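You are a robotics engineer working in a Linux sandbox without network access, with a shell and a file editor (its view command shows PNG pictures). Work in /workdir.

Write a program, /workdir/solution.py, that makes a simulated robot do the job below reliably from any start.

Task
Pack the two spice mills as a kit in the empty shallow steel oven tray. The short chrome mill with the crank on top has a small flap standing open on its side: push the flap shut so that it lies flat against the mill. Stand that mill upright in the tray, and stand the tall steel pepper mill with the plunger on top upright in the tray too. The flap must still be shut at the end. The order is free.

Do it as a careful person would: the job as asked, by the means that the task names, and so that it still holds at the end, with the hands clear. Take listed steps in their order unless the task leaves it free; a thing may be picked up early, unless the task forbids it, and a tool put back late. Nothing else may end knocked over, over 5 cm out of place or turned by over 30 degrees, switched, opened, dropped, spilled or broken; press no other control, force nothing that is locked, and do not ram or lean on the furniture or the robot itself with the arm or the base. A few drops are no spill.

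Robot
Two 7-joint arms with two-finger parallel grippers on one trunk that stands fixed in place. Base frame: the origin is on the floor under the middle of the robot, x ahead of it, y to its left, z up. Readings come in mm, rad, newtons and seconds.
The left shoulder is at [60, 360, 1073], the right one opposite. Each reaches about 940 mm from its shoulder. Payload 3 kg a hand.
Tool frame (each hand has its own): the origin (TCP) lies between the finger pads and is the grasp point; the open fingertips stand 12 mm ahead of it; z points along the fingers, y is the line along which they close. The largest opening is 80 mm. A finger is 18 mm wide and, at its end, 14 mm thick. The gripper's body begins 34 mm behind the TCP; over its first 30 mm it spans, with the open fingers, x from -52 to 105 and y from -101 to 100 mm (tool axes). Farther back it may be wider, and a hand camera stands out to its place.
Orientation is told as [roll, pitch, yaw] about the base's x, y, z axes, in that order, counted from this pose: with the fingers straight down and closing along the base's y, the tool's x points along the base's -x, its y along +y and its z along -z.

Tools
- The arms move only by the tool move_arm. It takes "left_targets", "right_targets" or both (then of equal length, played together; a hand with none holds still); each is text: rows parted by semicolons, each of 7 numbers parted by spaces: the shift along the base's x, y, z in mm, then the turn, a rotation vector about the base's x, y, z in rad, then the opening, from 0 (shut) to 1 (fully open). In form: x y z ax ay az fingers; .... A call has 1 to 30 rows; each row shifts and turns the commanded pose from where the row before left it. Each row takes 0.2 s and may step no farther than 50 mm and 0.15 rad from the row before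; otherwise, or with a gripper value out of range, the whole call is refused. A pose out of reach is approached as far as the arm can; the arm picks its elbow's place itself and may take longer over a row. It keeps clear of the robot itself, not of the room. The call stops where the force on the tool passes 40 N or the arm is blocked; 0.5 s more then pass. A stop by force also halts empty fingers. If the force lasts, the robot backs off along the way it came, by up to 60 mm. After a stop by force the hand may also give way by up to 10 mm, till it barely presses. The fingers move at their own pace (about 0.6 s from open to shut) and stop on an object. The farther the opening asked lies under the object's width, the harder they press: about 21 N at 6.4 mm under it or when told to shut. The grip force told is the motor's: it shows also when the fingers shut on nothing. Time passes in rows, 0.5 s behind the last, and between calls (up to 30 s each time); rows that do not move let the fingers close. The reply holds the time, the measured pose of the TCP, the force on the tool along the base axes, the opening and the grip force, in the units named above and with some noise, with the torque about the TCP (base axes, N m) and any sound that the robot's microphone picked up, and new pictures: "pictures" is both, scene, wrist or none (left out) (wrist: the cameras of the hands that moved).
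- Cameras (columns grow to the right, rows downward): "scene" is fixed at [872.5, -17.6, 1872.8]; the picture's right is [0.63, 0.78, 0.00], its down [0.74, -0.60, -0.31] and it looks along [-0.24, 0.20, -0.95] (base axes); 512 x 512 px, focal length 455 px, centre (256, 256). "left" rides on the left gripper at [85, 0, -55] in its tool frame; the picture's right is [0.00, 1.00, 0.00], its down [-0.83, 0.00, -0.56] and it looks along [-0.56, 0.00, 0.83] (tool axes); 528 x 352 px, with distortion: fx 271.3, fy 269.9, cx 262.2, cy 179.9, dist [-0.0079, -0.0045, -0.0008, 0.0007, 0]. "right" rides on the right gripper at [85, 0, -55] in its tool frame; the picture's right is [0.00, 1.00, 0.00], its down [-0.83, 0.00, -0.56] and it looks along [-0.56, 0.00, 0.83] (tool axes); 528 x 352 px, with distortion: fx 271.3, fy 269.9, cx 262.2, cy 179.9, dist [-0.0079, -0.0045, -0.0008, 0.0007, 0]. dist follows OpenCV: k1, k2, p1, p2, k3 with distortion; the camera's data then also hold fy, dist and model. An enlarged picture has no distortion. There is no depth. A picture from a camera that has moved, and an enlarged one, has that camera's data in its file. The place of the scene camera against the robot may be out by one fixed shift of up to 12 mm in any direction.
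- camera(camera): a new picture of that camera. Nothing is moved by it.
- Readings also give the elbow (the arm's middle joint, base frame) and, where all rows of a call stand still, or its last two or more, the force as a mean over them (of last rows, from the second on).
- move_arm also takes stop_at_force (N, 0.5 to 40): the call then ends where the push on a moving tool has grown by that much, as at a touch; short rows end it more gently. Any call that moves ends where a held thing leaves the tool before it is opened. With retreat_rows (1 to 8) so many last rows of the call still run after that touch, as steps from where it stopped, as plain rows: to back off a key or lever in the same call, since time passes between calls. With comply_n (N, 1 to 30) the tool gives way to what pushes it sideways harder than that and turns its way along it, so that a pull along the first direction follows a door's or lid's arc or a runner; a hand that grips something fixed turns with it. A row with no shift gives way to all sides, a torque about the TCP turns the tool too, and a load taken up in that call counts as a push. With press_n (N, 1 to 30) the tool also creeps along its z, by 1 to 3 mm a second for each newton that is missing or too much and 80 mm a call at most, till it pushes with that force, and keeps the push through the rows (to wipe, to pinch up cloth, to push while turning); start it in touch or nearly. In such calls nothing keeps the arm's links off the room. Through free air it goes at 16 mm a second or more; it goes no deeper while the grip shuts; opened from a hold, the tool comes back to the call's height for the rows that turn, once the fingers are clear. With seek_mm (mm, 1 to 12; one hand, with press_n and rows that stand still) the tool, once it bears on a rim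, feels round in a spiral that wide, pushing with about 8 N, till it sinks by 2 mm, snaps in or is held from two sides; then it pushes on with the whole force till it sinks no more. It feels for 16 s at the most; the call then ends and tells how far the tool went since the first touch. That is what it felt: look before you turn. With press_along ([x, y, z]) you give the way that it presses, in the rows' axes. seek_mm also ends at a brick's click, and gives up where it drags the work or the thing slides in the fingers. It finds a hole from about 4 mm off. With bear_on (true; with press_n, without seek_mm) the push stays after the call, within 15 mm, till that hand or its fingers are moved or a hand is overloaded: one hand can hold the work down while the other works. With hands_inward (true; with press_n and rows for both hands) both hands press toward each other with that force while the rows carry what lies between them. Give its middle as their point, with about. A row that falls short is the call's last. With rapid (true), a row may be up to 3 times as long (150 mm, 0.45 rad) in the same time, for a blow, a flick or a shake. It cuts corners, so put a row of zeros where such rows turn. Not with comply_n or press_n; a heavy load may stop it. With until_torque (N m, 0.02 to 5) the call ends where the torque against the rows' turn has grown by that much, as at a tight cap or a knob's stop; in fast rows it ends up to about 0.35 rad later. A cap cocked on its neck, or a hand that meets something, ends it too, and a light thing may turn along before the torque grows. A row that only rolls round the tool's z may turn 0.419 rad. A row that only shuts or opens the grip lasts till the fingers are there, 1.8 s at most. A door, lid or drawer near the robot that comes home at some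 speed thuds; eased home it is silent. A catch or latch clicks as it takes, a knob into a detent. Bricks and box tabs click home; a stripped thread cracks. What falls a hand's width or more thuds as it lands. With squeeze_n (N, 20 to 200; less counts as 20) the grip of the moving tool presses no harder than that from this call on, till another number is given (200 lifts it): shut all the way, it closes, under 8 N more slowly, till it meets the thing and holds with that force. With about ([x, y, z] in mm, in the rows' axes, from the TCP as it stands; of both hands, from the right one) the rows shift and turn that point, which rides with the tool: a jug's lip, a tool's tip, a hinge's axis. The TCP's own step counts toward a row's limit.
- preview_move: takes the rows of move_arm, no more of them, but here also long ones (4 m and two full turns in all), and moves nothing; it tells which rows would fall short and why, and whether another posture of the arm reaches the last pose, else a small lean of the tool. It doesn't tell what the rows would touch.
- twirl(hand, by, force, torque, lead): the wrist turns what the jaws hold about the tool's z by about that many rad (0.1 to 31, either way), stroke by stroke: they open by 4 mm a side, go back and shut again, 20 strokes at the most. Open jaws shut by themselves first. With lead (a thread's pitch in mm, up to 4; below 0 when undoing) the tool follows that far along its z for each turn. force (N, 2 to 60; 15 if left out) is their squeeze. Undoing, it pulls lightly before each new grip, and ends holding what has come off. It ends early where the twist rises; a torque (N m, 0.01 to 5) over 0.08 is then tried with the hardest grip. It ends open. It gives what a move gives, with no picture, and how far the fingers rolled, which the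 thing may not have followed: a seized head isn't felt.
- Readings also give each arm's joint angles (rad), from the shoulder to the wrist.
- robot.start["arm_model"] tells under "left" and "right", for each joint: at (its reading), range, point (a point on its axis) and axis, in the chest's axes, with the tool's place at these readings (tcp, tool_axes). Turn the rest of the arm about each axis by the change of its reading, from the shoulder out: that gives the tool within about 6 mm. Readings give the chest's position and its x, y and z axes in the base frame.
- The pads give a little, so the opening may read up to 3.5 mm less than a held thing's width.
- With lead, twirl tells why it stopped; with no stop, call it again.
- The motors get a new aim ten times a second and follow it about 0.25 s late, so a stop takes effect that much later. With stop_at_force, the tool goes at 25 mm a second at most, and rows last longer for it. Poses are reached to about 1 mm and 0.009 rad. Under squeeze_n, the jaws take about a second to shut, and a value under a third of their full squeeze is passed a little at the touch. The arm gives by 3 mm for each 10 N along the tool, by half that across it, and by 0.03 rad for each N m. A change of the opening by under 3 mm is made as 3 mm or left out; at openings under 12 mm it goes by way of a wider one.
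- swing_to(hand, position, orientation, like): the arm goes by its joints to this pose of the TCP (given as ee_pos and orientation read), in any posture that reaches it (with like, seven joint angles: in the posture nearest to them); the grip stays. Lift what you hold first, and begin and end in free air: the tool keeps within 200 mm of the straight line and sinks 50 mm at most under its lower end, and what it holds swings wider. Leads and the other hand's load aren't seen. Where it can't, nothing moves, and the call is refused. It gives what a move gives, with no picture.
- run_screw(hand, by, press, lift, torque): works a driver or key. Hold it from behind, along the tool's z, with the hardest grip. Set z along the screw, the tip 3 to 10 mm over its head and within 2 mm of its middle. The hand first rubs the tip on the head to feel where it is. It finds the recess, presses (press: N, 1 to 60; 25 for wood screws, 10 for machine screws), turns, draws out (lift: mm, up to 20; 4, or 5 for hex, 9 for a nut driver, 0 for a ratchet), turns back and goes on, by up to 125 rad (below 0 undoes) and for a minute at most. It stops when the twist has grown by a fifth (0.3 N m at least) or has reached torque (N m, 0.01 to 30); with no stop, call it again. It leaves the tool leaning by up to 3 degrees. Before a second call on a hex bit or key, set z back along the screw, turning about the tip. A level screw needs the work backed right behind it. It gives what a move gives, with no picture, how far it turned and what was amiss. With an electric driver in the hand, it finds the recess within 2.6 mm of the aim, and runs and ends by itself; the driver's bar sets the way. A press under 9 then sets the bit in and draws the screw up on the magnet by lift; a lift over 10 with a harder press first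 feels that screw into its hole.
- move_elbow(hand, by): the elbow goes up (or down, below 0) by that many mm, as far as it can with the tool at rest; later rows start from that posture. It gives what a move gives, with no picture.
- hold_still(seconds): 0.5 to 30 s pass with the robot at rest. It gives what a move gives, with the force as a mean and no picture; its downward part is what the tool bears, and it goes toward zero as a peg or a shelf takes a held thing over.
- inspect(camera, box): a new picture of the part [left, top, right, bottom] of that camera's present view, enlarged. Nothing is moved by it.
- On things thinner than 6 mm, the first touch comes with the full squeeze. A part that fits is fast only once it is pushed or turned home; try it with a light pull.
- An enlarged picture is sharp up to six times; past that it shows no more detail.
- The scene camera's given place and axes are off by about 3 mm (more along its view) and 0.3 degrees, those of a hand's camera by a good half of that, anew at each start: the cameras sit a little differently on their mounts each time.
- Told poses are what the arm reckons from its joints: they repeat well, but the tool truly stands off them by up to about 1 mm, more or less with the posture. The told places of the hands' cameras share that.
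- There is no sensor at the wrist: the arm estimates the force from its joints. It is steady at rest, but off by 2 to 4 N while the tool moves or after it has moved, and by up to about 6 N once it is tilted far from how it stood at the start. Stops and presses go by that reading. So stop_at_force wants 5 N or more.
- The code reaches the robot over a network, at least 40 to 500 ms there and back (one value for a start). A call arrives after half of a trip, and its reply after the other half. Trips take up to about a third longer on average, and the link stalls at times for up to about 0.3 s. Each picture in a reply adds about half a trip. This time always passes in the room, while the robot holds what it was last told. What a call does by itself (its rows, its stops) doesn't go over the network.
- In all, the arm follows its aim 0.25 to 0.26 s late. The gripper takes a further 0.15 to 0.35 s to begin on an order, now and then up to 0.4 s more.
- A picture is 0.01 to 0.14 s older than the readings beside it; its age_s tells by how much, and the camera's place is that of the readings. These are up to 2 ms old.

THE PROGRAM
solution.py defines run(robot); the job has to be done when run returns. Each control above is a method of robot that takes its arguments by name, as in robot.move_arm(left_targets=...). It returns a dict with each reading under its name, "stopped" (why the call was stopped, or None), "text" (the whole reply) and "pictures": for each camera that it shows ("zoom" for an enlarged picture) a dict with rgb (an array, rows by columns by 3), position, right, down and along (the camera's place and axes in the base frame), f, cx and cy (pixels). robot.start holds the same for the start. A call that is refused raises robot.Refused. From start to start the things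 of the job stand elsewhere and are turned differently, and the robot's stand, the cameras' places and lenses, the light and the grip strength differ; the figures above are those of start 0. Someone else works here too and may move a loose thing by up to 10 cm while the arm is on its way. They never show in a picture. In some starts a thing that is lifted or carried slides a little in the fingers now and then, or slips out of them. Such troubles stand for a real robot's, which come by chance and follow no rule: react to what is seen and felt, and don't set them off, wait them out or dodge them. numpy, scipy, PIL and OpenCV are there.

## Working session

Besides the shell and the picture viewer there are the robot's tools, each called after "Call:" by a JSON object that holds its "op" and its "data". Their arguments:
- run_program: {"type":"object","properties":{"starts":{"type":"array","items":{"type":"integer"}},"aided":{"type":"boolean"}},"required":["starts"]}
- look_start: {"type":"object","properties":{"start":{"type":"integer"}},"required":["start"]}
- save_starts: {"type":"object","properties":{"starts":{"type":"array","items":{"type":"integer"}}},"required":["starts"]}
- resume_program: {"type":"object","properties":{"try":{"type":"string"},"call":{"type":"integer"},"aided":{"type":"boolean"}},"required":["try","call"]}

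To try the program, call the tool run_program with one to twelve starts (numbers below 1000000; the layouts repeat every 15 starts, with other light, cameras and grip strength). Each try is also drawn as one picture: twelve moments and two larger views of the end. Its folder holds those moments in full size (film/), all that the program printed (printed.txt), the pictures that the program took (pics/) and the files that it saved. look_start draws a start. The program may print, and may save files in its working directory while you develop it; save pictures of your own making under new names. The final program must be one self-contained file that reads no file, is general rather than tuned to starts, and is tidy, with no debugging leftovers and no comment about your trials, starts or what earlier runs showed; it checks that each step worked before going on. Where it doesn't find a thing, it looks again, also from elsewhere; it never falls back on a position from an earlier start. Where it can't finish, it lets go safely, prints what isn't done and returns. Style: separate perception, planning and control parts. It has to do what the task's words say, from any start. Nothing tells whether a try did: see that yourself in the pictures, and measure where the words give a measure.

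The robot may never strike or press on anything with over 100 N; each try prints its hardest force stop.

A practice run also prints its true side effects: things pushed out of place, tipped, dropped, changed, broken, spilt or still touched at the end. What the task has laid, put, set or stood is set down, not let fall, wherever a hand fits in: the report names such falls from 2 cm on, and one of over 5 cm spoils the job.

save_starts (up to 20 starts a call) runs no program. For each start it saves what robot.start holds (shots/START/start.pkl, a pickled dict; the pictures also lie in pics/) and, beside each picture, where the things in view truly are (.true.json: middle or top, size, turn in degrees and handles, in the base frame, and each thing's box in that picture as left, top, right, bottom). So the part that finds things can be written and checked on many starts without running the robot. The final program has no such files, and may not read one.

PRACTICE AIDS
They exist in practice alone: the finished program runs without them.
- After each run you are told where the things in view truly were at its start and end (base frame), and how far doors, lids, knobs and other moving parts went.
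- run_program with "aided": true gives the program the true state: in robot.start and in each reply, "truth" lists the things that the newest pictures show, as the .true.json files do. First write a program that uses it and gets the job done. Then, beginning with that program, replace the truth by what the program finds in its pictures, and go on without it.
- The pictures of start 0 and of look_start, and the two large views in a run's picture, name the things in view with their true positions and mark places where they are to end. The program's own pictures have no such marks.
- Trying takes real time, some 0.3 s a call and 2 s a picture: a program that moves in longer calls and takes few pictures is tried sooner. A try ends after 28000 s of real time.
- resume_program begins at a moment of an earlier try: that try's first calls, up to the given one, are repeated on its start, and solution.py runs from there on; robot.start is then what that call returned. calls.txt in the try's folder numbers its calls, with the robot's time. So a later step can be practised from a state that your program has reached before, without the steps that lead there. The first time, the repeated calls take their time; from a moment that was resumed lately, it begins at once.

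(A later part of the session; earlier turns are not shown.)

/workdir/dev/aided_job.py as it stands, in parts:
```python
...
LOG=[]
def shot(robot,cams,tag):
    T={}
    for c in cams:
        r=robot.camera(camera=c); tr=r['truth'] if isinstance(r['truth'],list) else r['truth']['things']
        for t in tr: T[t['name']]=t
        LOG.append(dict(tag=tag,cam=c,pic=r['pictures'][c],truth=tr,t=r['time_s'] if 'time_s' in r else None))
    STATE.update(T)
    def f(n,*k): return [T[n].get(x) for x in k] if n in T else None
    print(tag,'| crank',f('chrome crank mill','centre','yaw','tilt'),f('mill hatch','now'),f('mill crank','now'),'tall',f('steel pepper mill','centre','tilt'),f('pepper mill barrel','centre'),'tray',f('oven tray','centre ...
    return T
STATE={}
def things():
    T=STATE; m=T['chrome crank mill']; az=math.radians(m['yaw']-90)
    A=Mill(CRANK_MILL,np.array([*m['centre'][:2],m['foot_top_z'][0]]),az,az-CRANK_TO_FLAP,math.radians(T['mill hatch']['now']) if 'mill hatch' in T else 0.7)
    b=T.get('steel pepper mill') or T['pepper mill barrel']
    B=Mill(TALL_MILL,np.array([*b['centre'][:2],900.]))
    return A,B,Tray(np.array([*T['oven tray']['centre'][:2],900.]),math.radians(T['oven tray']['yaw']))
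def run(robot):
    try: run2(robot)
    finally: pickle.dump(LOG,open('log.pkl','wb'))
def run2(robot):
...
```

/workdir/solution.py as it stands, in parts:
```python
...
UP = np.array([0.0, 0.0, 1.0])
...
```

Call:
{"op": "run_program", "data": {"starts": [0,1,11], "aided": true}}

```text
start 0: the program ran to its end; ended at 105 s after 85 calls; force stops 0; side effects: none; picture: runs/005_start0/film.png
truly, at the start (base frame, mm): mill hatch middle [692.0, 359.0, 972.0], turned to 40.0 degrees (shut 0.0, open 40.0); chrome crank mill middle [665.0, 385.0, 957.0], turned 47.0 degrees; oven tray middle [725.0, 155.0, 909.0], turned -93.0 degrees; steel pepper mill middle [800.0, -210.0, 944.0], turned -90.0 degrees; mill crank middle [670.0, 350.0, 1023.0], turned to -0.0 degrees (shut 0.0, open 360.0); pepper mill plunger middle [800.0, -210.0, 1092.0], slid to -0.0 (shut 0.0, open 16.0); pepper mill barrel middle [800.0, -210.0, 1026.0], turned -90.0 degrees
truly, at the end (base frame, mm): mill hatch middle [738.0, 199.0, 982.0], turned to 0.0 degrees (shut 0.0, open 40.0); chrome crank mill middle [727.0, 221.0, 961.0], turned 26.0 degrees; oven tray middle [725.0, 155.0, 909.0], turned -93.0 degrees; steel pepper mill middle [700.0, 91.0, 948.0], turned -60.0 degrees
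truly, parts that move: mill hatch turns from 0 (shut) to 40 (open) degrees: 40 at the start, -0 to 40 on the way, 0 at the end; mill crank turns from 0 (shut) to 360 (open) degrees: -0 at the start, -0 to -0 on the way, -0 at the end; pepper mill plunger slides from 0 (shut) to 16 (open) mm: -0 at the start, -0 to -0 on the way, -0 at the end; dial turns from 0 (shut) to 355 (open) degrees: 0 at the start, 0 to 0 on the way, 0 at the end
2.1 F [ 0.8 -0.9 -2.8]
grip1 | crank [[727.0, 221.0, 961.0], 26.0, 0] [0.0] [-0.0] tall [[800.0, -210.0, 944.0], 0] [[800.0, -210.0, 1026.0]] tray [[725.0, 155.0, 909.0], -93.0]
  right to [ 796.3 -210.  1080.6] err [0.1 0.2 0.7] gap 52.1 F [ 1.2  1.2 -4.3] q [-0.3   0.43  0.56  1.79 -2.44  0.5  -0.79]
lift1 | crank [[727.0, 221.0, 961.0], 26.0, 0] [0.0] [-0.0] tall [[800.0, -210.0, 980.0], 0] [[800.0, -210.0, 1063.0]] tray [[725.0, 155.0, 909.0], -93.0]
Place(spot=array([699.63,  91.24, 901.  ]), heading=np.float64(0.47242168949761754), score=np.float64(0.4773456017472945))
  right to [ 696.2   89.5 1083. ] err [-0.3  0.1 -0.9] gap 51.8 F [ 1.   0.1 -5.4] q [-0.04  0.58  0.75  1.66 -2.56  0.43 -0.88]
over1 | crank [[727.0, 221.0, 961.0], 26.0, 0] [0.0] [-0.0] tall [[699.0, 91.0, 982.0], 0] [[699.0, 91.0, 1064.0]] tray [[725.0, 155.0, 909.0], -93.0]
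  right to [ 696.2   89.5 1072. ] err [ 0.3 -0.1  0.3] gap 51.8 F [ 0.2  0.1 -5.9] q [-0.04  0.6   0.75  1.67 -2.59  0.44 -0.86]
STOP right stopped in row 15 (right hand): the force on the tool changed by as much as was asked; the commanded pose now lies on the row's line, as far along as the tool got
  right to [ 696.2   89.5 1042. ] err [ 0.3 -0.4  6.3] gap 51.8 F [ 1.1  0.3 -2.1] q [-0.03  0.63  0.75  1.68 -2.64  0.48 -0.83]
down1 | crank [[727.0, 221.0, 961.0], 26.0, 0] [0.0] [-0.0] tall [[700.0, 91.0, 948.0], 0] [[700.0, 91.0, 1030.0]] tray [[725.0, 155.0, 909.0], -93.0]
  right jaws 79.9 F [ 0.3  0.8 -2.1]
  right to [ 647.5   64.  1048.3] err [ 0.1 -0.3 -0.6] gap 79.9 F [ 0.5  2.  -2.4] q [-0.12  0.47  0.8   1.91 -2.7   0.53 -0.67]
back1 | crank [[727.0, 221.0, 961.0], 26.0, 0] [0.0] [-0.0] tall [[700.0, 91.0, 948.0], 0] [[700.0, 91.0, 1030.0]] tray [[725.0, 155.0, 909.0], -93.0]
  right to [ 598.6   38.7 1117.7] err [-0.7  0.   0.1] gap 79.9 F [ 0.5  0.2 -2.7] q [-0.21  0.15  0.86  2.04 -2.63  0.39 -0.55]
after1 | crank [[727.0, 221.0, 961.0], 26.0, 0] [0.0] [-0.0] tall [[700.0, 91.0, 948.0], 0] [[700.0, 91.0, 1030.0]] tray [[725.0, 155.0, 909.0], -93.0]
  right to [ 597.9   38.7 1195. ] err [0.  0.4 0.4] gap 79.9 F [ 0.6 -1.2 -3.3] q [-0.22  0.05  0.82  1.94 -2.46  0.21 -0.68]
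  left swung [-0.87 -0.64 -0.09  1.97  0.28  1.87 -1.71] [-0.95 -0.64 -0.04  1.97  0.31  1.88 -1.75]
  right swung [-0.73 -0.61  0.04  1.94  0.47  1.92 -1.75] [-0.73 -0.61  0.04  1.94  0.47  1.92 -1.74]
end | crank [[727.0, 221.0, 961.0], 26.0, 0] [0.0] None tall [[700.0, 91.0, 948.0], 0] None tray [[725.0, 155.0, 909.0], -93.0]

start 1: the program ran to its end; ended at 124 s after 86 calls; force stops 0; side effects: none; picture: runs/005_start1/film.png
truly, at the start (base frame, mm): mill hatch middle [561.0, 154.0, 972.0], turned to 40.0 degrees (shut 0.0, open 40.0); chrome crank mill middle [555.0, 191.0, 957.0], turned 9.0 degrees; oven tray middle [626.0, -3.0, 909.0], turned 167.0 degrees; steel pepper mill middle [700.0, -260.0, 944.0], turned -90.0 degrees; pepper mill plunger middle [700.0, -260.0, 1092.0], slid to -0.0 (shut 0.0, open 16.0); pepper mill barrel middle [700.0, -260.0, 1026.0], turned -90.0 degrees; mill crank middle [538.0, 161.0, 1023.0], turned to -0.0 degrees (shut 0.0, open 360.0); spice grater middle [827.0, 325.0, 947.0], turned -93.0 degrees; cinnamon stick middle [853.0, 137.0, 942.0], turned -148.0 degrees; mug middle [910.0, -360.0, 947.0], turned 110.0 degrees; steel vanilla cup middle [865.0, -18.0, 953.0], turned -90.0 degrees
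truly, at the end (base frame, mm): mill hatch middle [567.0, 11.0, 982.0], turned to 0.0 degrees (shut 0.0, open 40.0); chrome crank mill middle [567.0, 35.0, 961.0], turned 0.0 degrees; oven tray middle [626.0, -3.0, 909.0], turned 167.0 degrees; steel pepper mill middle [695.0, 5.0, 948.0], turned -105.0 degrees
truly, parts that move: mill hatch turns from 0 (shut) to 40 (open) degrees: 40 at the start, -0 to 40 on the way, 0 at the end; pepper mill plunger slides from 0 (shut) to 16 (open) mm: -0 at the start, -0 to -0 on the way, -0 at the end; mill crank turns from 0 (shut) to 360 (open) degrees: -0 at the start, -0 to -0 on the way, -0 at the end; dial turns from 0 (shut) to 355 (open) degrees: 0 at the start, 0 to 0 on the way, 0 at the end
ray [[626.0, -3.0, 909.0], 167.0]
  left jaws 51.8 F [-1.5 -0.9  1.8]
grip1 | crank [[567.0, 35.0, 961.0], 0.0, 0] [0.0] [-0.0] tall [[700.0, -260.0, 944.0], 0] [[701.0, -260.0, 1027.0]] tray [[626.0, -3.0, 909.0], 167.0]
  left to [ 700.5 -256.5 1082.1] err [ 0.3  0.1 -0.4] gap 51.8 F [ 0.2 -1.2 -4.1] q [0.64 0.95 0.01 0.94 1.5  0.88 1.37]
lift1 | crank [[567.0, 35.0, 961.0], 0.0, 0] [0.0] [-0.0] tall [[700.0, -260.0, 980.0], 1] [[701.0, -260.0, 1063.0]] tray [[626.0, -3.0, 909.0], 167.0]
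Place(spot=array([694.28,   3.81, 901.  ]), heading=np.float64(-1.8373880101753048), score=np.float64(0.5457635838629638))
  left to [ 695.3    7.6 1083. ] err [-0.4 -0.5 -0.2] gap 51.8 F [-0.5 -2.5 -3. ] q [ 0.32  0.62 -0.11  1.44  1.4   1.52  1.08]
over1 | crank [[567.0, 35.0, 961.0], 0.0, 0] [0.0] [-0.0] tall [[694.0, 5.0, 981.0], 1] [[694.0, 4.0, 1064.0]] tray [[626.0, -3.0, 909.0], 167.0]
  left to [ 695.3    7.6 1072. ] err [0.1 0.7 0.6] gap 51.8 F [-0.5 -0.3 -4.1] q [ 0.32  0.64 -0.11  1.44  1.4   1.52  1.06]
STOP left stopped in row 15 (left hand): the force on the tool changed by as much as was asked; the commanded pose now lies on the row's line, as far along as the tool got
  left to [ 695.3    7.6 1042. ] err [0.8 1.4 7.9] gap 51.8 F [-0.7 -1.7  0.3] q [ 0.31  0.66 -0.1   1.45  1.4   1.51  1.02]
down1 | crank [[567.0, 35.0, 961.0], 0.0, 0] [0.0] [-0.0] tall [[695.0, 5.0, 948.0], 0] [[695.0, 5.0, 1030.0]] tray [[626.0, -3.0, 909.0], 167.0]
  left jaws 79.9 F [-0.5 -1.6  0.3]
  left to [ 710.7   62.1 1049.9] err [-0.6 -0.1  0.9] gap 79.9 F [ 0.2 -1.5 -0.2] q [ 0.24  0.68 -0.12  1.43  1.36  1.59  1.01]
back1 | crank [[567.0, 35.0, 961.0], 0.0, 0] [0.0] [-0.0] tall [[695.0, 5.0, 948.0], 0] [[695.0, 5.0, 1030.0]] tray [[626.0, -3.0, 909.0], 167.0]
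  left to [ 724.6  115.1 1120.8] err [-0.3  0.2 -1.5] gap 79.9 F [ 1.3  0.2 -1.4] q [ 0.16  0.64 -0.14  1.34  1.33  1.7   1.12]
after1 | crank [[567.0, 35.0, 961.0], 0.0, 0] [0.0] [-0.0] tall [[695.0, 5.0, 948.0], 0] [[695.0, 5.0, 1030.0]] tray [[626.0, -3.0, 909.0], 167.0]
  left to [ 724.3  115.3 1195. ] err [-0.3 -0.6  1.1] gap 79.9 F [-1.3  0.  -1.3] q [ 0.14  0.59 -0.12  1.25  1.34  1.74  1.25]
  left swung [-0.72 -0.65 -0.04  1.98  0.28  1.9  -1.81] [-0.73 -0.64 -0.04  1.97  0.28  1.9  -1.82]
  right swung [-0.83 -0.62 -0.02  1.93  0.37  2.   -1.94] [-0.91 -0.62  0.02  1.93  0.39  2.01 -1.98]
end | crank [[567.0, 35.0, 961.0], 0.0, 0] [0.0] None tall [[695.0, 5.0, 948.0], 0] None tray [[626.0, -3.0, 909.0], 167.0]

start 11: the program ran to its end; ended at 96 s after 82 calls; force stops 0; side effects: none; picture: runs/005_start11/film.png
truly, at the start (base frame, mm): mill hatch middle [229.0, 741.0, 972.0], turned to 40.0 degrees (shut 0.0, open 40.0); chrome crank mill middle [242.0, 776.0, 957.0], turned -20.0 degrees; oven tray middle [420.0, 430.0, 909.0], turned 119.0 degrees; steel pepper mill middle [679.0, 311.0, 944.0], turned -45.0 degrees; mill crank middle [212.0, 758.0, 1023.0], turned to -0.0 degrees (shut 0.0, open 360.0); spice grater middle [354.0, 815.0, 947.0], turned -48.0 degrees; pepper mill plunger middle [679.0, 311.0, 1092.0], slid to -0.0 (shut 0.0, open 16.0); pastry brush middle [208.0, 1078.0, 906.0], turned 50.0 degrees
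truly, at the end (base frame, mm): mill hatch middle [392.0, 482.0, 982.0], turned to 0.0 degrees (shut 0.0, open 40.0); chrome crank mill middle [409.0, 499.0, 961.0], turned -45.0 degrees; oven tray middle [420.0, 430.0, 909.0], turned 119.0 degrees; steel pepper mill middle [452.0, 373.0, 948.0], turned -15.0 degrees; mill crank middle [375.0, 495.0, 1027.0], turned to 0.0 degrees (shut 0.0, open 360.0)
truly, parts that move: mill hatch turns from 0 (shut) to 40 (open) degrees: 40 at the start, -0 to 40 on the way, 0 at the end; mill crank turns from 0 (shut) to 360 (open) degrees: -0 at the start, -0 to -0 on the way, 0 at the end; pepper mill plunger slides from 0 (shut) to 16 (open) mm: -0 at the start, -0 to -0 on the way, -0 at the end; top utensil cabinet drawer slides from 0 (shut) to 475 (open) mm: 0 at the start, 0 to 0 on the way, 0 at the end; dial turns from 0 (shut) to 355 (open) degrees: 0 at the start, 0 to 0 on the way, 0 at the end
left jaws 51.6 F [1.6 0.4 1. ]
grip1 | crank [[409.0, 499.0, 961.0], -45.0, 0] [0.0] [0.0] tall [[679.0, 311.0, 944.0], 0] [[679.0, 311.0, 1027.0]] tray [[420.0, 430.0, 909.0], 119.0]
  left to [ 676.   307.8 1082.9] err [ 0.1 -0.1 -0.1] gap 51.6 F [ 1.1  2.1 -3. ] q [-1.5  -0.9   1.54  2.24 -0.96  0.31 -1.09]
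lift1 | crank [[409.0, 499.0, 961.0], -45.0, 0] [0.0] [0.0] tall [[679.0, 311.0, 980.0], 0] [[679.0, 311.0, 1063.0]] tray [[420.0, 430.0, 909.0], 119.0]
Place(spot=array([451.51, 373.15, 901.  ]), heading=np.float64(1.320761102145506), score=np.float64(0.9319321591722212))
  left to [ 450.6  369.4 1083. ] err [-0.3 -0.1  0.2] gap 51.6 F [ 1.8  0.1 -1.2] q [-0.82 -0.91  1.21  2.7  -0.64  0.93 -1.18]
over1 | crank [[409.0, 499.0, 961.0], -45.0, 0] [0.0] [0.0] tall [[452.0, 373.0, 980.0], 0] [[452.0, 373.0, 1063.0]] tray [[420.0, 430.0, 909.0], 119.0]
  left to [ 450.6  369.4 1072. ] err [ 0.3 -0.8 -0.2] gap 51.6 F [ 0.8 -0.4 -2. ] q [-0.83 -0.91  1.24  2.71 -0.63  0.91 -1.18]
STOP left stopped in row 13 (left hand): the force on the tool changed by as much as was asked; the commanded pose now lies on the row's line, as far along as the tool got
  left to [ 450.6  369.4 1042. ] err [ 0.7 -0.3  9. ] gap 51.6 F [ 1.7  1.2 -0.5] q [-0.87 -0.9   1.3   2.72 -0.63  0.89 -1.11]
down1 | crank [[409.0, 499.0, 961.0], -45.0, 0] [0.0] [0.0] tall [[452.0, 373.0, 948.0], 0] [[452.0, 373.0, 1031.0]] tray [[420.0, 430.0, 909.0], 119.0]
  left jaws 79.8 F [ 1.7  1.4 -0.1]
  left to [ 437.4  316.  1051.1] err [ 0.  -0.1 -0.4] gap 79.8 F [-0.5  0.9  0.2] q [-0.78 -0.87  1.36  2.65 -0.54  1.05 -1.11]
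back1 | crank [[409.0, 499.0, 961.0], -45.0, 0] [0.0] [0.0] tall [[452.0, 373.0, 948.0], 0] [[452.0, 373.0, 1030.0]] tray [[420.0, 430.0, 909.0], 119.0]
  left to [ 423.8  262.6 1120.7] err [0.4 0.6 0.5] gap 79.8 F [0.4 3.  0.4] q [-0.63 -0.91  1.25  2.52 -0.49  1.25 -1.26]
after1 | crank [[409.0, 499.0, 961.0], -45.0, 0] [0.0] [0.0] tall [[452.0, 373.0, 948.0], 0] [[452.0, 373.0, 1030.0]] tray [[420.0, 430.0, 909.0], 119.0]
  left to [ 424.2  263.2 1195. ] err [-0.6 -0.2 -0.4] gap 79.8 F [0.8 0.7 0.3] q [-0.59 -0.94  1.11  2.44 -0.53  1.32 -1.4 ]
  left swung [-1.43 -0.71 -0.03  2.05  0.09  1.84 -1.88] [-1.52 -0.71  0.02  2.05  0.12  1.84 -1.93]
  right swung [ 0.   -0.62 -0.06  1.97  0.47  1.79 -1.51] [ 0.01 -0.62 -0.06  1.97  0.47  1.78 -1.51]
end | crank [[409.0, 499.0, 961.0], -45.0, 0] [0.0] [0.0] tall [[452.0, 373.0, 948.0], 0] None tray [[420.0, 430.0, 909.0], 119.0]
```

```bash
cd /workdir/dev; cat > dbg_head.py <<'E'
import builtins
_F=open('dbg.txt','w')
def print(*a,**k):
    builtins.print(*a,file=_F,flush=True)
E
cat dbg_head.py parts/{10_base,20_things,50_plan,60_arm}.py aided_job.py > ../solution.py; ls -la ../runs/005_start0/; du -sh ../runs; df -h /workdir | tail -1
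```

```text
total 25688
drwxr-xr-x 4 agent agent     4096 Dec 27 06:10 .
drwxr-xr-x 8 agent agent     4096 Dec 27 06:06 ..
-rw-r--r-- 1 agent agent     1529 Jan  1  1970 calls.txt
drwxr-xr-x 2 agent agent     4096 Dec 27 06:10 film
-rw-r--r-- 1 agent agent  1212309 Jan  1  1970 film.png
-rw-r--r-- 1 agent agent 25031892 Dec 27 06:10 log.pkl
drwxr-xr-x 2 agent agent     4096 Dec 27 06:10 pics
-rw-r--r-- 1 agent agent     8212 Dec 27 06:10 printed.txt
-rw-r--r-- 1 agent agent    24138 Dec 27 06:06 solution.py
164M	../runs
/dev/vda        252G  1.6G   80G   2% /
```

View /workdir/runs/005_start0/film.png

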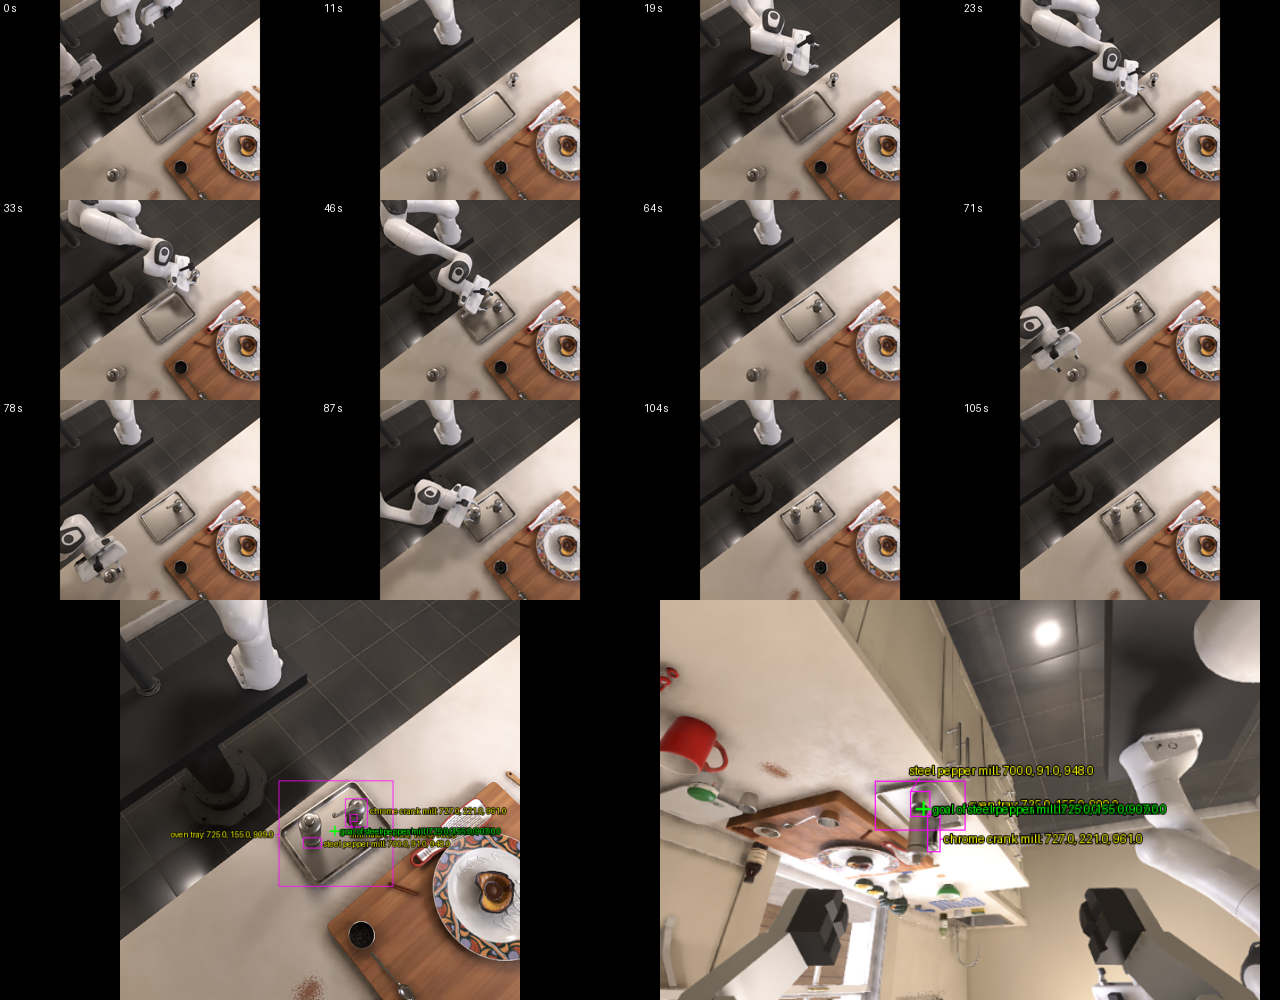

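Call:
{"op": "run_program", "data": {"starts": [2,3,4,5,6,7,8,9,10,12,13,14], "aided": true}}

```text
start 2: the program ran to its end; ended at 96 s after 86 calls; force stops 0; side effects: none; picture: runs/006_start2/film.png
truly, at the start (base frame, mm): mill hatch middle [522.0, 363.0, 972.0], turned to 40.0 degrees (shut 0.0, open 40.0); chrome crank mill middle [543.0, 332.0, 957.0], turned -146.0 degrees; oven tray middle [619.0, -23.0, 909.0], turned 178.0 degrees; steel pepper mill middle [700.0, -160.0, 944.0], turned -90.0 degrees; pepper mill plunger middle [700.0, -160.0, 1092.0], slid to -0.0 (shut 0.0, open 16.0); mill crank middle [546.0, 367.0, 1023.0], turned to -0.0 degrees (shut 0.0, open 360.0); pepper mill barrel middle [700.0, -160.0, 1026.0], turned -90.0 degrees; steel vanilla cup middle [865.0, 82.0, 953.0], turned -90.0 degrees
truly, at the end (base frame, mm): mill hatch middle [548.0, 1.0, 982.0], turned to 0.0 degrees (shut 0.0, open 40.0); chrome crank mill middle [554.0, -23.0, 961.0], turned -167.0 degrees; oven tray middle [619.0, -23.0, 909.0], turned 178.0 degrees; steel pepper mill middle [684.0, -47.0, 948.0], turned -60.0 degrees
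truly, parts that move: mill hatch turns from 0 (shut) to 40 (open) degrees: 40 at the start, -0 to 40 on the way, 0 at the end; pepper mill plunger slides from 0 (shut) to 16 (open) mm: -0 at the start, -0 to -0 on the way, -0 at the end; mill crank turns from 0 (shut) to 360 (open) degrees: -0 at the start, -0 to -0 on the way, 0 at the end; dial turns from 0 (shut) to 355 (open) degrees: 0 at the start, 0 to 0 on the way, 0 at the end

start 3: the program ran to its end; ended at 102 s after 81 calls; force stops 0; side effects: none; picture: runs/006_start3/film.png
truly, at the start (base frame, mm): mill hatch middle [750.0, 294.0, 972.0], turned to 40.0 degrees (shut 0.0, open 40.0); chrome crank mill middle [723.0, 321.0, 957.0], turned 45.0 degrees; oven tray middle [578.0, 20.0, 909.0], turned -100.0 degrees; steel pepper mill middle [700.0, -260.0, 944.0], turned -90.0 degrees; pepper mill plunger middle [700.0, -260.0, 1092.0], slid to -0.0 (shut 0.0, open 16.0); pepper mill barrel middle [700.0, -260.0, 1026.0], turned -90.0 degrees; mill crank middle [727.0, 286.0, 1023.0], turned to -0.0 degrees (shut 0.0, open 360.0); spice grater middle [827.0, 325.0, 947.0], turned -93.0 degrees; steel vanilla cup middle [865.0, -18.0, 953.0], turned -90.0 degrees
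truly, at the end (base frame, mm): mill hatch middle [602.0, 65.0, 982.0], turned to 0.0 degrees (shut 0.0, open 40.0); chrome crank mill middle [589.0, 86.0, 961.0], turned 31.0 degrees; oven tray middle [578.0, 20.0, 909.0], turned -100.0 degrees; steel pepper mill middle [568.0, -45.0, 948.0], turned -45.0 degrees
truly, parts that move: mill hatch turns from 0 (shut) to 40 (open) degrees: 40 at the start, -0 to 40 on the way, 0 at the end; pepper mill plunger slides from 0 (shut) to 16 (open) mm: -0 at the start, -0 to -0 on the way, -0 at the end; mill crank turns from 0 (shut) to 360 (open) degrees: -0 at the start, -0 to -0 on the way, -0 at the end; dial turns from 0 (shut) to 355 (open) degrees: 0 at the start, 0 to 0 on the way, 0 at the end

start 4: the program ran to its end; ended at 105 s after 82 calls; force stops 0; side effects: none; picture: runs/006_start4/film.png
truly, at the start (base frame, mm): mill hatch middle [562.0, 379.0, 972.0], turned to 40.0 degrees (shut 0.0, open 40.0); chrome crank mill middle [593.0, 358.0, 957.0], turned -123.0 degrees; oven tray middle [676.0, 80.0, 909.0], turned 110.0 degrees; steel pepper mill middle [750.0, -160.0, 944.0], turned -90.0 degrees; mill crank middle [582.0, 391.0, 1023.0], turned to -0.0 degrees (shut 0.0, open 360.0); pepper mill plunger middle [750.0, -160.0, 1092.0], slid to -0.0 (shut 0.0, open 16.0); pepper mill barrel middle [750.0, -160.0, 1026.0], turned -90.0 degrees
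truly, at the end (base frame, mm): mill hatch middle [641.0, 159.0, 982.0], turned to 0.0 degrees (shut 0.0, open 40.0); chrome crank mill middle [655.0, 140.0, 961.0], turned -143.0 degrees; oven tray middle [676.0, 80.0, 909.0], turned 110.0 degrees; steel pepper mill middle [698.0, 18.0, 948.0], turned -60.0 degrees
truly, parts that move: mill hatch turns from 0 (shut) to 40 (open) degrees: 40 at the start, -0 to 40 on the way, 0 at the end; mill crank turns from 0 (shut) to 360 (open) degrees: -0 at the start, -0 to -0 on the way, 0 at the end; pepper mill plunger slides from 0 (shut) to 16 (open) mm: -0 at the start, -0 to -0 on the way, -0 at the end; dial turns from 0 (shut) to 355 (open) degrees: 0 at the start, 0 to 0 on the way, 0 at the end

start 5: the program ran to its end; ended at 136 s after 90 calls; force stops 0; side effects: none; picture: runs/006_start5/film.png
truly, at the start (base frame, mm): mill hatch middle [703.0, 410.0, 972.0], turned to 40.0 degrees (shut 0.0, open 40.0); chrome crank mill middle [673.0, 388.0, 957.0], turned 127.0 degrees; oven tray middle [749.0, 36.0, 909.0], turned 79.0 degrees; steel pepper mill middle [800.0, -260.0, 944.0], turned -90.0 degrees; mill crank middle [708.0, 387.0, 1023.0], turned to -0.0 degrees (shut 0.0, open 360.0); pepper mill plunger middle [800.0, -260.0, 1092.0], slid to -0.0 (shut 0.0, open 16.0); pepper mill barrel middle [800.0, -260.0, 1026.0], turned -90.0 degrees; steel vanilla cup middle [965.0, -18.0, 953.0], turned -90.0 degrees
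truly, at the end (base frame, mm): mill hatch middle [776.0, 116.0, 982.0], turned to 0.0 degrees (shut 0.0, open 40.0); chrome crank mill middle [760.0, 98.0, 961.0], turned 138.0 degrees; oven tray middle [749.0, 36.0, 909.0], turned 79.0 degrees; steel pepper mill middle [738.0, -28.0, 948.0], turned -75.0 degrees
truly, parts that move: mill hatch turns from 0 (shut) to 40 (open) degrees: 40 at the start, -0 to 40 on the way, 0 at the end; mill crank turns from 0 (shut) to 360 (open) degrees: -0 at the start, -0 to -0 on the way, 0 at the end; pepper mill plunger slides from 0 (shut) to 16 (open) mm: -0 at the start, -0 to -0 on the way, -0 at the end; dial turns from 0 (shut) to 355 (open) degrees: 0 at the start, 0 to 0 on the way, 0 at the end

start 6: the program ran to its end; ended at 98 s after 87 calls; force stops 0; side effects: none; picture: runs/006_start6/film.png
truly, at the start (base frame, mm): mill hatch middle [801.0, 438.0, 972.0], turned to 40.0 degrees (shut 0.0, open 40.0); chrome crank mill middle [771.0, 415.0, 957.0], turned 127.0 degrees; oven tray middle [727.0, 145.0, 909.0], turned 100.0 degrees; steel pepper mill middle [800.0, -160.0, 944.0], turned -90.0 degrees; pepper mill plunger middle [800.0, -160.0, 1092.0], slid to -0.0 (shut 0.0, open 16.0); pepper mill barrel middle [800.0, -160.0, 1026.0], turned -90.0 degrees; mill crank middle [806.0, 414.0, 1023.0], turned to -0.0 degrees (shut 0.0, open 360.0)
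truly, at the end (base frame, mm): mill hatch middle [732.0, 223.0, 982.0], turned to 0.0 degrees (shut 0.0, open 40.0); chrome crank mill middle [714.0, 207.0, 961.0], turned 132.0 degrees; oven tray middle [727.0, 145.0, 909.0], turned 100.0 degrees; steel pepper mill middle [716.0, 77.0, 948.0], turned -75.0 degrees
truly, parts that move: mill hatch turns from 0 (shut) to 40 (open) degrees: 40 at the start, -0 to 40 on the way, 0 at the end; pepper mill plunger slides from 0 (shut) to 16 (open) mm: -0 at the start, -0 to -0 on the way, -0 at the end; mill crank turns from 0 (shut) to 360 (open) degrees: -0 at the start, -0 to -0 on the way, -0 at the end; dial turns from 0 (shut) to 355 (open) degrees: 0 at the start, 0 to 0 on the way, 0 at the end

start 7: the program ran to its end; ended at 146 s after 90 calls; force stops 0; side effects: none; picture: runs/006_start7/film.png
truly, at the start (base frame, mm): mill hatch middle [641.0, 345.0, 972.0], turned to 40.0 degrees (shut 0.0, open 40.0); chrome crank mill middle [662.0, 376.0, 957.0], turned -34.0 degrees; oven tray middle [573.0, -13.0, 909.0], turned 88.0 degrees; steel pepper mill middle [700.0, -210.0, 944.0], turned -90.0 degrees; pepper mill plunger middle [700.0, -210.0, 1092.0], slid to -0.0 (shut 0.0, open 16.0); mill crank middle [629.0, 366.0, 1023.0], turned to -0.0 degrees (shut 0.0, open 360.0); pepper mill barrel middle [700.0, -210.0, 1026.0], turned -90.0 degrees; steel vanilla cup middle [865.0, 32.0, 953.0], turned -90.0 degrees
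truly, at the end (base frame, mm): mill hatch middle [556.0, 41.0, 982.0], turned to 0.0 degrees (shut 0.0, open 40.0); chrome crank mill middle [577.0, 52.0, 961.0], turned -62.0 degrees; oven tray middle [573.0, -13.0, 909.0], turned 88.0 degrees; steel pepper mill middle [570.0, -78.0, 948.0], turned -75.0 degrees
truly, parts that move: mill hatch turns from 0 (shut) to 40 (open) degrees: 40 at the start, -0 to 40 on the way, 0 at the end; pepper mill plunger slides from 0 (shut) to 16 (open) mm: -0 at the start, -0 to -0 on the way, -0 at the end; mill crank turns from 0 (shut) to 360 (open) degrees: -0 at the start, -0 to -0 on the way, 0 at the end; dial turns from 0 (shut) to 355 (open) degrees: 0 at the start, 0 to 0 on the way, 0 at the end

start 8: the program ran to its end; ended at 107 s after 89 calls; force stops 0; side effects: none; picture: runs/006_start8/film.png
truly, at the start (base frame, mm): mill hatch middle [782.0, 252.0, 972.0], turned to 40.0 degrees (shut 0.0, open 40.0); chrome crank mill middle [755.0, 226.0, 957.0], turned 134.0 degrees; oven tray middle [674.0, 35.0, 909.0], turned -164.0 degrees; steel pepper mill middle [750.0, -260.0, 944.0], turned -90.0 degrees; pepper mill plunger middle [750.0, -260.0, 1092.0], slid to -0.0 (shut 0.0, open 16.0); pepper mill barrel middle [750.0, -260.0, 1026.0], turned -90.0 degrees; mill crank middle [790.0, 229.0, 1023.0], turned to -0.0 degrees (shut 0.0, open 360.0); steel vanilla cup middle [915.0, -18.0, 953.0], turned -90.0 degrees
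truly, at the end (base frame, mm): mill hatch middle [748.0, 91.0, 982.0], turned to 0.0 degrees (shut 0.0, open 40.0); chrome crank mill middle [732.0, 72.0, 961.0], turned 139.0 degrees; oven tray middle [674.0, 35.0, 909.0], turned -164.0 degrees; steel pepper mill middle [612.0, 18.0, 948.0], turned -90.0 degrees
truly, parts that move: mill hatch turns from 0 (shut) to 40 (open) degrees: 40 at the start, -0 to 40 on the way, 0 at the end; pepper mill plunger slides from 0 (shut) to 16 (open) mm: -0 at the start, -0 to -0 on the way, -0 at the end; mill crank turns from 0 (shut) to 360 (open) degrees: -0 at the start, -0 to -0 on the way, -0 at the end; dial turns from 0 (shut) to 355 (open) degrees: 0 at the start, 0 to 0 on the way, 0 at the end

start 9: the program ran to its end; ended at 98 s after 84 calls; force stops 0; side effects: none; picture: runs/006_start9/film.png
truly, at the start (base frame, mm): mill hatch middle [593.0, 225.0, 972.0], turned to 40.0 degrees (shut 0.0, open 40.0); chrome crank mill middle [571.0, 255.0, 957.0], turned 37.0 degrees; oven tray middle [655.0, -2.0, 909.0], turned -81.0 degrees; steel pepper mill middle [750.0, -210.0, 944.0], turned -90.0 degrees; pepper mill plunger middle [750.0, -210.0, 1092.0], slid to -0.0 (shut 0.0, open 16.0); pepper mill barrel middle [750.0, -210.0, 1026.0], turned -90.0 degrees; mill crank middle [570.0, 220.0, 1023.0], turned to -0.0 degrees (shut 0.0, open 360.0); steel vanilla cup middle [915.0, 32.0, 953.0], turned -90.0 degrees
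truly, at the end (base frame, mm): mill hatch middle [656.0, 42.0, 982.0], turned to 0.0 degrees (shut 0.0, open 40.0); chrome crank mill middle [644.0, 63.0, 961.0], turned 29.0 degrees; oven tray middle [655.0, -2.0, 909.0], turned -81.0 degrees; steel pepper mill middle [642.0, -70.0, 948.0], turned -60.0 degrees
truly, parts that move: mill hatch turns from 0 (shut) to 40 (open) degrees: 40 at the start, -0 to 40 on the way, 0 at the end; pepper mill plunger slides from 0 (shut) to 16 (open) mm: -0 at the start, -0 to -0 on the way, -0 at the end; mill crank turns from 0 (shut) to 360 (open) degrees: -0 at the start, -0 to -0 on the way, -0 at the end; dial turns from 0 (shut) to 355 (open) degrees: 0 at the start, 0 to 0 on the way, 0 at the end

start 10: the program ran to its end; ended at 142 s after 89 calls; force stops 0; side effects: none; picture: runs/006_start10/film.png
truly, at the start (base frame, mm): mill hatch middle [588.0, 405.0, 972.0], turned to 40.0 degrees (shut 0.0, open 40.0); chrome crank mill middle [565.0, 375.0, 957.0], turned 142.0 degrees; oven tray middle [642.0, 18.0, 909.0], turned -79.0 degrees; steel pepper mill middle [700.0, -210.0, 944.0], turned -90.0 degrees; mill crank middle [599.0, 383.0, 1023.0], turned to -0.0 degrees (shut 0.0, open 360.0); pepper mill plunger middle [700.0, -210.0, 1092.0], slid to -0.0 (shut 0.0, open 16.0); pepper mill barrel middle [700.0, -210.0, 1026.0], turned -90.0 degrees; steel vanilla cup middle [865.0, 32.0, 953.0], turned -90.0 degrees; spice grater middle [827.0, 375.0, 947.0], turned -93.0 degrees
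truly, at the end (base frame, mm): mill hatch middle [646.0, 98.0, 982.0], turned to 0.0 degrees (shut 0.0, open 40.0); chrome crank mill middle [629.0, 80.0, 961.0], turned 138.0 degrees; oven tray middle [642.0, 18.0, 909.0], turned -79.0 degrees; steel pepper mill middle [633.0, -50.0, 948.0], turned -75.0 degrees
truly, parts that move: mill hatch turns from 0 (shut) to 40 (open) degrees: 40 at the start, -0 to 40 on the way, 0 at the end; mill crank turns from 0 (shut) to 360 (open) degrees: -0 at the start, -0 to -0 on the way, -0 at the end; pepper mill plunger slides from 0 (shut) to 16 (open) mm: -0 at the start, -0 to -0 on the way, -0 at the end; dial turns from 0 (shut) to 355 (open) degrees: 0 at the start, 0 to 0 on the way, 0 at the end

start 12: the program ran to its end; ended at 127 s after 86 calls; force stops 0; side effects: none; picture: runs/006_start12/film.png
truly, at the start (base frame, mm): mill hatch middle [536.0, 366.0, 972.0], turned to 40.0 degrees (shut 0.0, open 40.0); chrome crank mill middle [551.0, 332.0, 957.0], turned -156.0 degrees; oven tray middle [620.0, -2.0, 909.0], turned 170.0 degrees; steel pepper mill middle [700.0, -210.0, 944.0], turned -90.0 degrees; pepper mill plunger middle [700.0, -210.0, 1092.0], slid to -0.0 (shut 0.0, open 16.0); pepper mill barrel middle [700.0, -210.0, 1026.0], turned -90.0 degrees; mill crank middle [560.0, 366.0, 1023.0], turned to -0.0 degrees (shut 0.0, open 360.0); steel vanilla cup middle [865.0, 32.0, 953.0], turned -90.0 degrees; cinnamon stick middle [853.0, 187.0, 942.0], turned -148.0 degrees
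truly, at the end (base frame, mm): mill hatch middle [561.0, 53.0, 982.0], turned to 0.0 degrees (shut 0.0, open 40.0); chrome crank mill middle [561.0, 29.0, 961.0], turned -180.0 degrees; oven tray middle [620.0, -2.0, 909.0], turned 170.0 degrees; steel pepper mill middle [680.0, -36.0, 948.0], turned -60.0 degrees
truly, parts that move: mill hatch turns from 0 (shut) to 40 (open) degrees: 40 at the start, -0 to 40 on the way, 0 at the end; pepper mill plunger slides from 0 (shut) to 16 (open) mm: -0 at the start, -0 to -0 on the way, -0 at the end; mill crank turns from 0 (shut) to 360 (open) degrees: -0 at the start, -0 to -0 on the way, -0 at the end; dial turns from 0 (shut) to 355 (open) degrees: 0 at the start, 0 to 0 on the way, 0 at the end

start 13: the program ran to its end; ended at 112 s after 89 calls; force stops 0; side effects: none; picture: runs/006_start13/film.png
truly, at the start (base frame, mm): mill hatch middle [780.0, 329.0, 972.0], turned to 40.0 degrees (shut 0.0, open 40.0); chrome crank mill middle [742.0, 330.0, 957.0], turned 89.0 degrees; oven tray middle [685.0, -35.0, 909.0], turned -112.0 degrees; steel pepper mill middle [750.0, -260.0, 944.0], turned -90.0 degrees; pepper mill plunger middle [750.0, -260.0, 1092.0], slid to -0.0 (shut 0.0, open 16.0); pepper mill barrel middle [750.0, -260.0, 1026.0], turned -90.0 degrees; mill crank middle [769.0, 308.0, 1023.0], turned to -0.0 degrees (shut 0.0, open 360.0); steel vanilla cup middle [915.0, -18.0, 953.0], turned -90.0 degrees; mug middle [960.0, -360.0, 947.0], turned 110.0 degrees; spice grater middle [877.0, 325.0, 947.0], turned -93.0 degrees
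truly, at the end (base frame, mm): mill hatch middle [731.0, 23.0, 982.0], turned to 0.0 degrees (shut 0.0, open 40.0); chrome crank mill middle [707.0, 24.0, 961.0], turned 88.0 degrees; oven tray middle [685.0, -35.0, 909.0], turned -112.0 degrees; steel pepper mill middle [661.0, -95.0, 948.0], turned -90.0 degrees
truly, parts that move: mill hatch turns from 0 (shut) to 40 (open) degrees: 40 at the start, -0 to 40 on the way, 0 at the end; pepper mill plunger slides from 0 (shut) to 16 (open) mm: -0 at the start, -0 to -0 on the way, -0 at the end; mill crank turns from 0 (shut) to 360 (open) degrees: -0 at the start, -0 to -0 on the way, -0 at the end; dial turns from 0 (shut) to 355 (open) degrees: 0 at the start, 0 to 0 on the way, 0 at the end

start 14: the program ran to its end; ended at 116 s after 87 calls; force stops 0; side effects: none; picture: runs/006_start14/film.png
truly, at the start (base frame, mm): mill hatch middle [653.0, 323.0, 972.0], turned to 40.0 degrees (shut 0.0, open 40.0); chrome crank mill middle [683.0, 301.0, 957.0], turned -126.0 degrees; oven tray middle [668.0, -31.0, 909.0], turned 86.0 degrees; steel pepper mill middle [750.0, -210.0, 944.0], turned -90.0 degrees; pepper mill plunger middle [750.0, -210.0, 1092.0], slid to -0.0 (shut 0.0, open 16.0); pepper mill barrel middle [750.0, -210.0, 1026.0], turned -90.0 degrees; mill crank middle [674.0, 335.0, 1023.0], turned to -0.0 degrees (shut 0.0, open 360.0); steel vanilla cup middle [915.0, 32.0, 953.0], turned -90.0 degrees
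truly, at the end (base frame, mm): mill hatch middle [658.0, 50.0, 982.0], turned to 0.0 degrees (shut 0.0, open 40.0); chrome crank mill middle [674.0, 33.0, 961.0], turned -137.0 degrees; oven tray middle [668.0, -31.0, 909.0], turned 86.0 degrees; steel pepper mill middle [664.0, -94.0, 948.0], turned -75.0 degrees
truly, parts that move: mill hatch turns from 0 (shut) to 40 (open) degrees: 40 at the start, -0 to 40 on the way, 0 at the end; pepper mill plunger slides from 0 (shut) to 16 (open) mm: -0 at the start, -0 to -0 on the way, -0 at the end; mill crank turns from 0 (shut) to 360 (open) degrees: -0 at the start, -0 to -0 on the way, -0 at the end; dial turns from 0 (shut) to 355 (open) degrees: 0 at the start, 0 to 0 on the way, 0 at the end
```

```bash
cd /workdir; grep -l "MOVED\|lost\|FALLEN\|REFUSED" runs/006*/dbg.txt; grep -h "REFUSED\|STOP" runs/006*/dbg.txt | cut -c1-150| sed 's/row [0-9]*//' | sort | uniq -c; for d in runs/006*; do echo $d $(grep "^lift0\|^over0" $d/dbg.txt | sed 's/.*| crank \[\[[^]]*, \([0-9.]*\)\], [-0-9.]*, \([0-9]*\)\].*/\1:\2/') $(grep "^lift1\|^over1" $d/dbg.txt | sed 's/.*tall \[\[[^]]*, \([0-9.]*\)\], \([0-9]*\)\].*/\1:\2/') $(grep "jaws [45]" $d/dbg.txt | awk '{print $3}') $(grep ^Pick $d/dbg.txt | sed "s/.*arm='\([a-z]\).*heading=np.float64(\(.....\).*/\1 \2/"); done; cat runs/006_start3/calls.txt | tr '\n' ' ' | cut -c1-900
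```

```text
runs/006_start12/dbg.txt
      1 REFUSED it found no way there; nothing moved
     14 STOP left stopped in  (left hand): the force on the tool changed by as much as was asked; the commanded pose now lies on the row's line, as far 
     10 STOP right stopped in  (right hand): the force on the tool changed by as much as was asked; the commanded pose now lies on the row's line, as fa
runs/006_start10 993.0:0 993.0:0 980.0:1 981.0:1 46.9 52.1 l -0.66 r -0.23
runs/006_start12 993.0:1 995.0:0 980.0:0 980.0:0 46.9 51.7 r 0.418 l 0.258
runs/006_start13 993.0:0 994.0:0 980.0:1 981.0:0 46.7 51.8 l -1.58 r -0.31
runs/006_start14 993.0:0 994.0:0 980.0:0 981.0:1 46.8 51.9 l 0.942 r -0.30
runs/006_start2 993.0:0 995.0:0 980.0:1 981.0:0 46.9 51.8 r 0.593 r 1.010
runs/006_start3 993.0:0 995.0:0 980.0:0 981.0:1 46.7 51.8 l 0.785 l 0.034
runs/006_start4 993.0:1 995.0:1 980.0:1 981.0:1 46.8 51.7 l 0.994 l 0.117
runs/006_start5 993.0:1 995.0:0 980.0:0 981.0:0 46.9 51.7 l -0.92 r -0.21
runs/006_start6 993.0:1 993.0:0 980.0:1 981.0:1 46.9 51.7 l -0.92 r -0.06
runs/006_start7 993.0:0 993.0:0 980.0:0 982.0:1 46.9 52.0 l -0.59 r -0.28
runs/006_start8 993.0:0 995.0:0 980.0:0 982.0:0 46.7 51.8 l -0.80 r -0.20
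runs/006_start9 993.0:0 994.0:1 980.0:0 982.0:0 46.8 51.7 l 0.645 l 0.258
1 1.8 s swing_to 2 3.5 s swing_to 3 5.3 s swing_to 4 7.2 s swing_to 5 9.2 s swing_to 6 11.1 s swing_to 7 11.5 s camera 8 11.9 s camera 9 12.2 s camera 10 16.4 s swing_to 11 18.5 s swing_to 12 19.5 s move_arm 13 19.7 s camera 14 20.1 s camera 15 22.0 s move_arm 16 22.3 s camera 17 22.7 s camera 18 24.2 s move_arm 19 24.5 s camera 20 24.8 s camera 21 26.8 s move_arm 22 27.0 s camera 23 29.3 s move_arm 24 30.6 s move_arm 25 31.0 s camera 26 33.4 s move_arm 27 33.6 s camera 28 35.3 s move_arm 29 35.6 s camera 30 36.0 s camera 31 39.8 s move_arm 32 40.0 s camera 33 40.4 s camera 34 41.7 s move_arm 35 45.1 s move_arm 36 45.3 s camera 37 47.4 s move_arm 38 49.1 s move_arm 39 49.4 s camera 40 49.7 s camera 41 51.4 s move_arm 42 51.7 s camera 43 53.5 s move_arm 44 59.7 s swing_to 45 61.4 s swing_to 46 62.4 s move_arm 47 62.7 s camera 48 63.0 s camera 49 64.6 s move_arm 50 64.8 s camera 51 65.2 s 
```

```bash
cd /workdir/dev; python3 - <<'E'
s=open('aided_job.py').read()
s=s.replace("    STATE.update(T)\n","""    STATE.update(T)
    for e in LOG[-len(cams):]:
        pic=e['pic']
        if tag in('rest','end'): which=(0,1)
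        elif tag[:-1] in('hover','look','after') and e['cam']!='scene': which=(int(tag[-1]),)
        else: continue
        for i in which:
            M=things()[i]; d=M.foot+UP*M.kind.height*.55-pic['position']; z=d@pic['along']
            u=pic['cx']+pic['f']*(d@pic['right'])/z; v=pic['cy']+pic['f']*(d@pic['down'])/z
            h=105*pic['f']/z; H,W=pic['rgb'].shape[:2]
            box=[int(max(0,u-h)),int(max(0,v-h)),int(min(W,u+h)),int(min(H,v+h))]
            if box[2]-box[0]>15 and box[3]-box[1]>15:
                r=robot.inspect(camera=e['cam'],box=box); LOG.append(dict(tag=tag,cam=e['cam'],zoom=i,pic=r['pictures']['zoom'],truth=e['truth']))
""").replace("def things():","def things():")
open('aided_job.py','w').write(s)
E
cat dbg_head.py parts/{10_base,20_things,50_plan,60_arm}.py aided_job.py > ../solution.py
cat > summ.sh <<'E'
cd /workdir; for d in runs/$1*; do echo $d $(grep -o "MOVED\|^lost\|FALLEN\|REFUSED" $d/dbg.txt) $(grep "^lift0\|^over0" $d/dbg.txt | sed 's/.*| crank \[\[[^]]*, \([0-9.]*\)\], [-0-9.]*, \([0-9]*\)\].*/\1:\2/') $(grep "^lift1\|^over1" $d/dbg.txt | sed 's/.*tall \[\[[^]]*, \([0-9.]*\)\], \([0-9]*\)\].*/\1:\2/') $(grep "jaws [0-6]" $d/dbg.txt | awk '{print $3}'); done
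E
```

```text
(no output)
```

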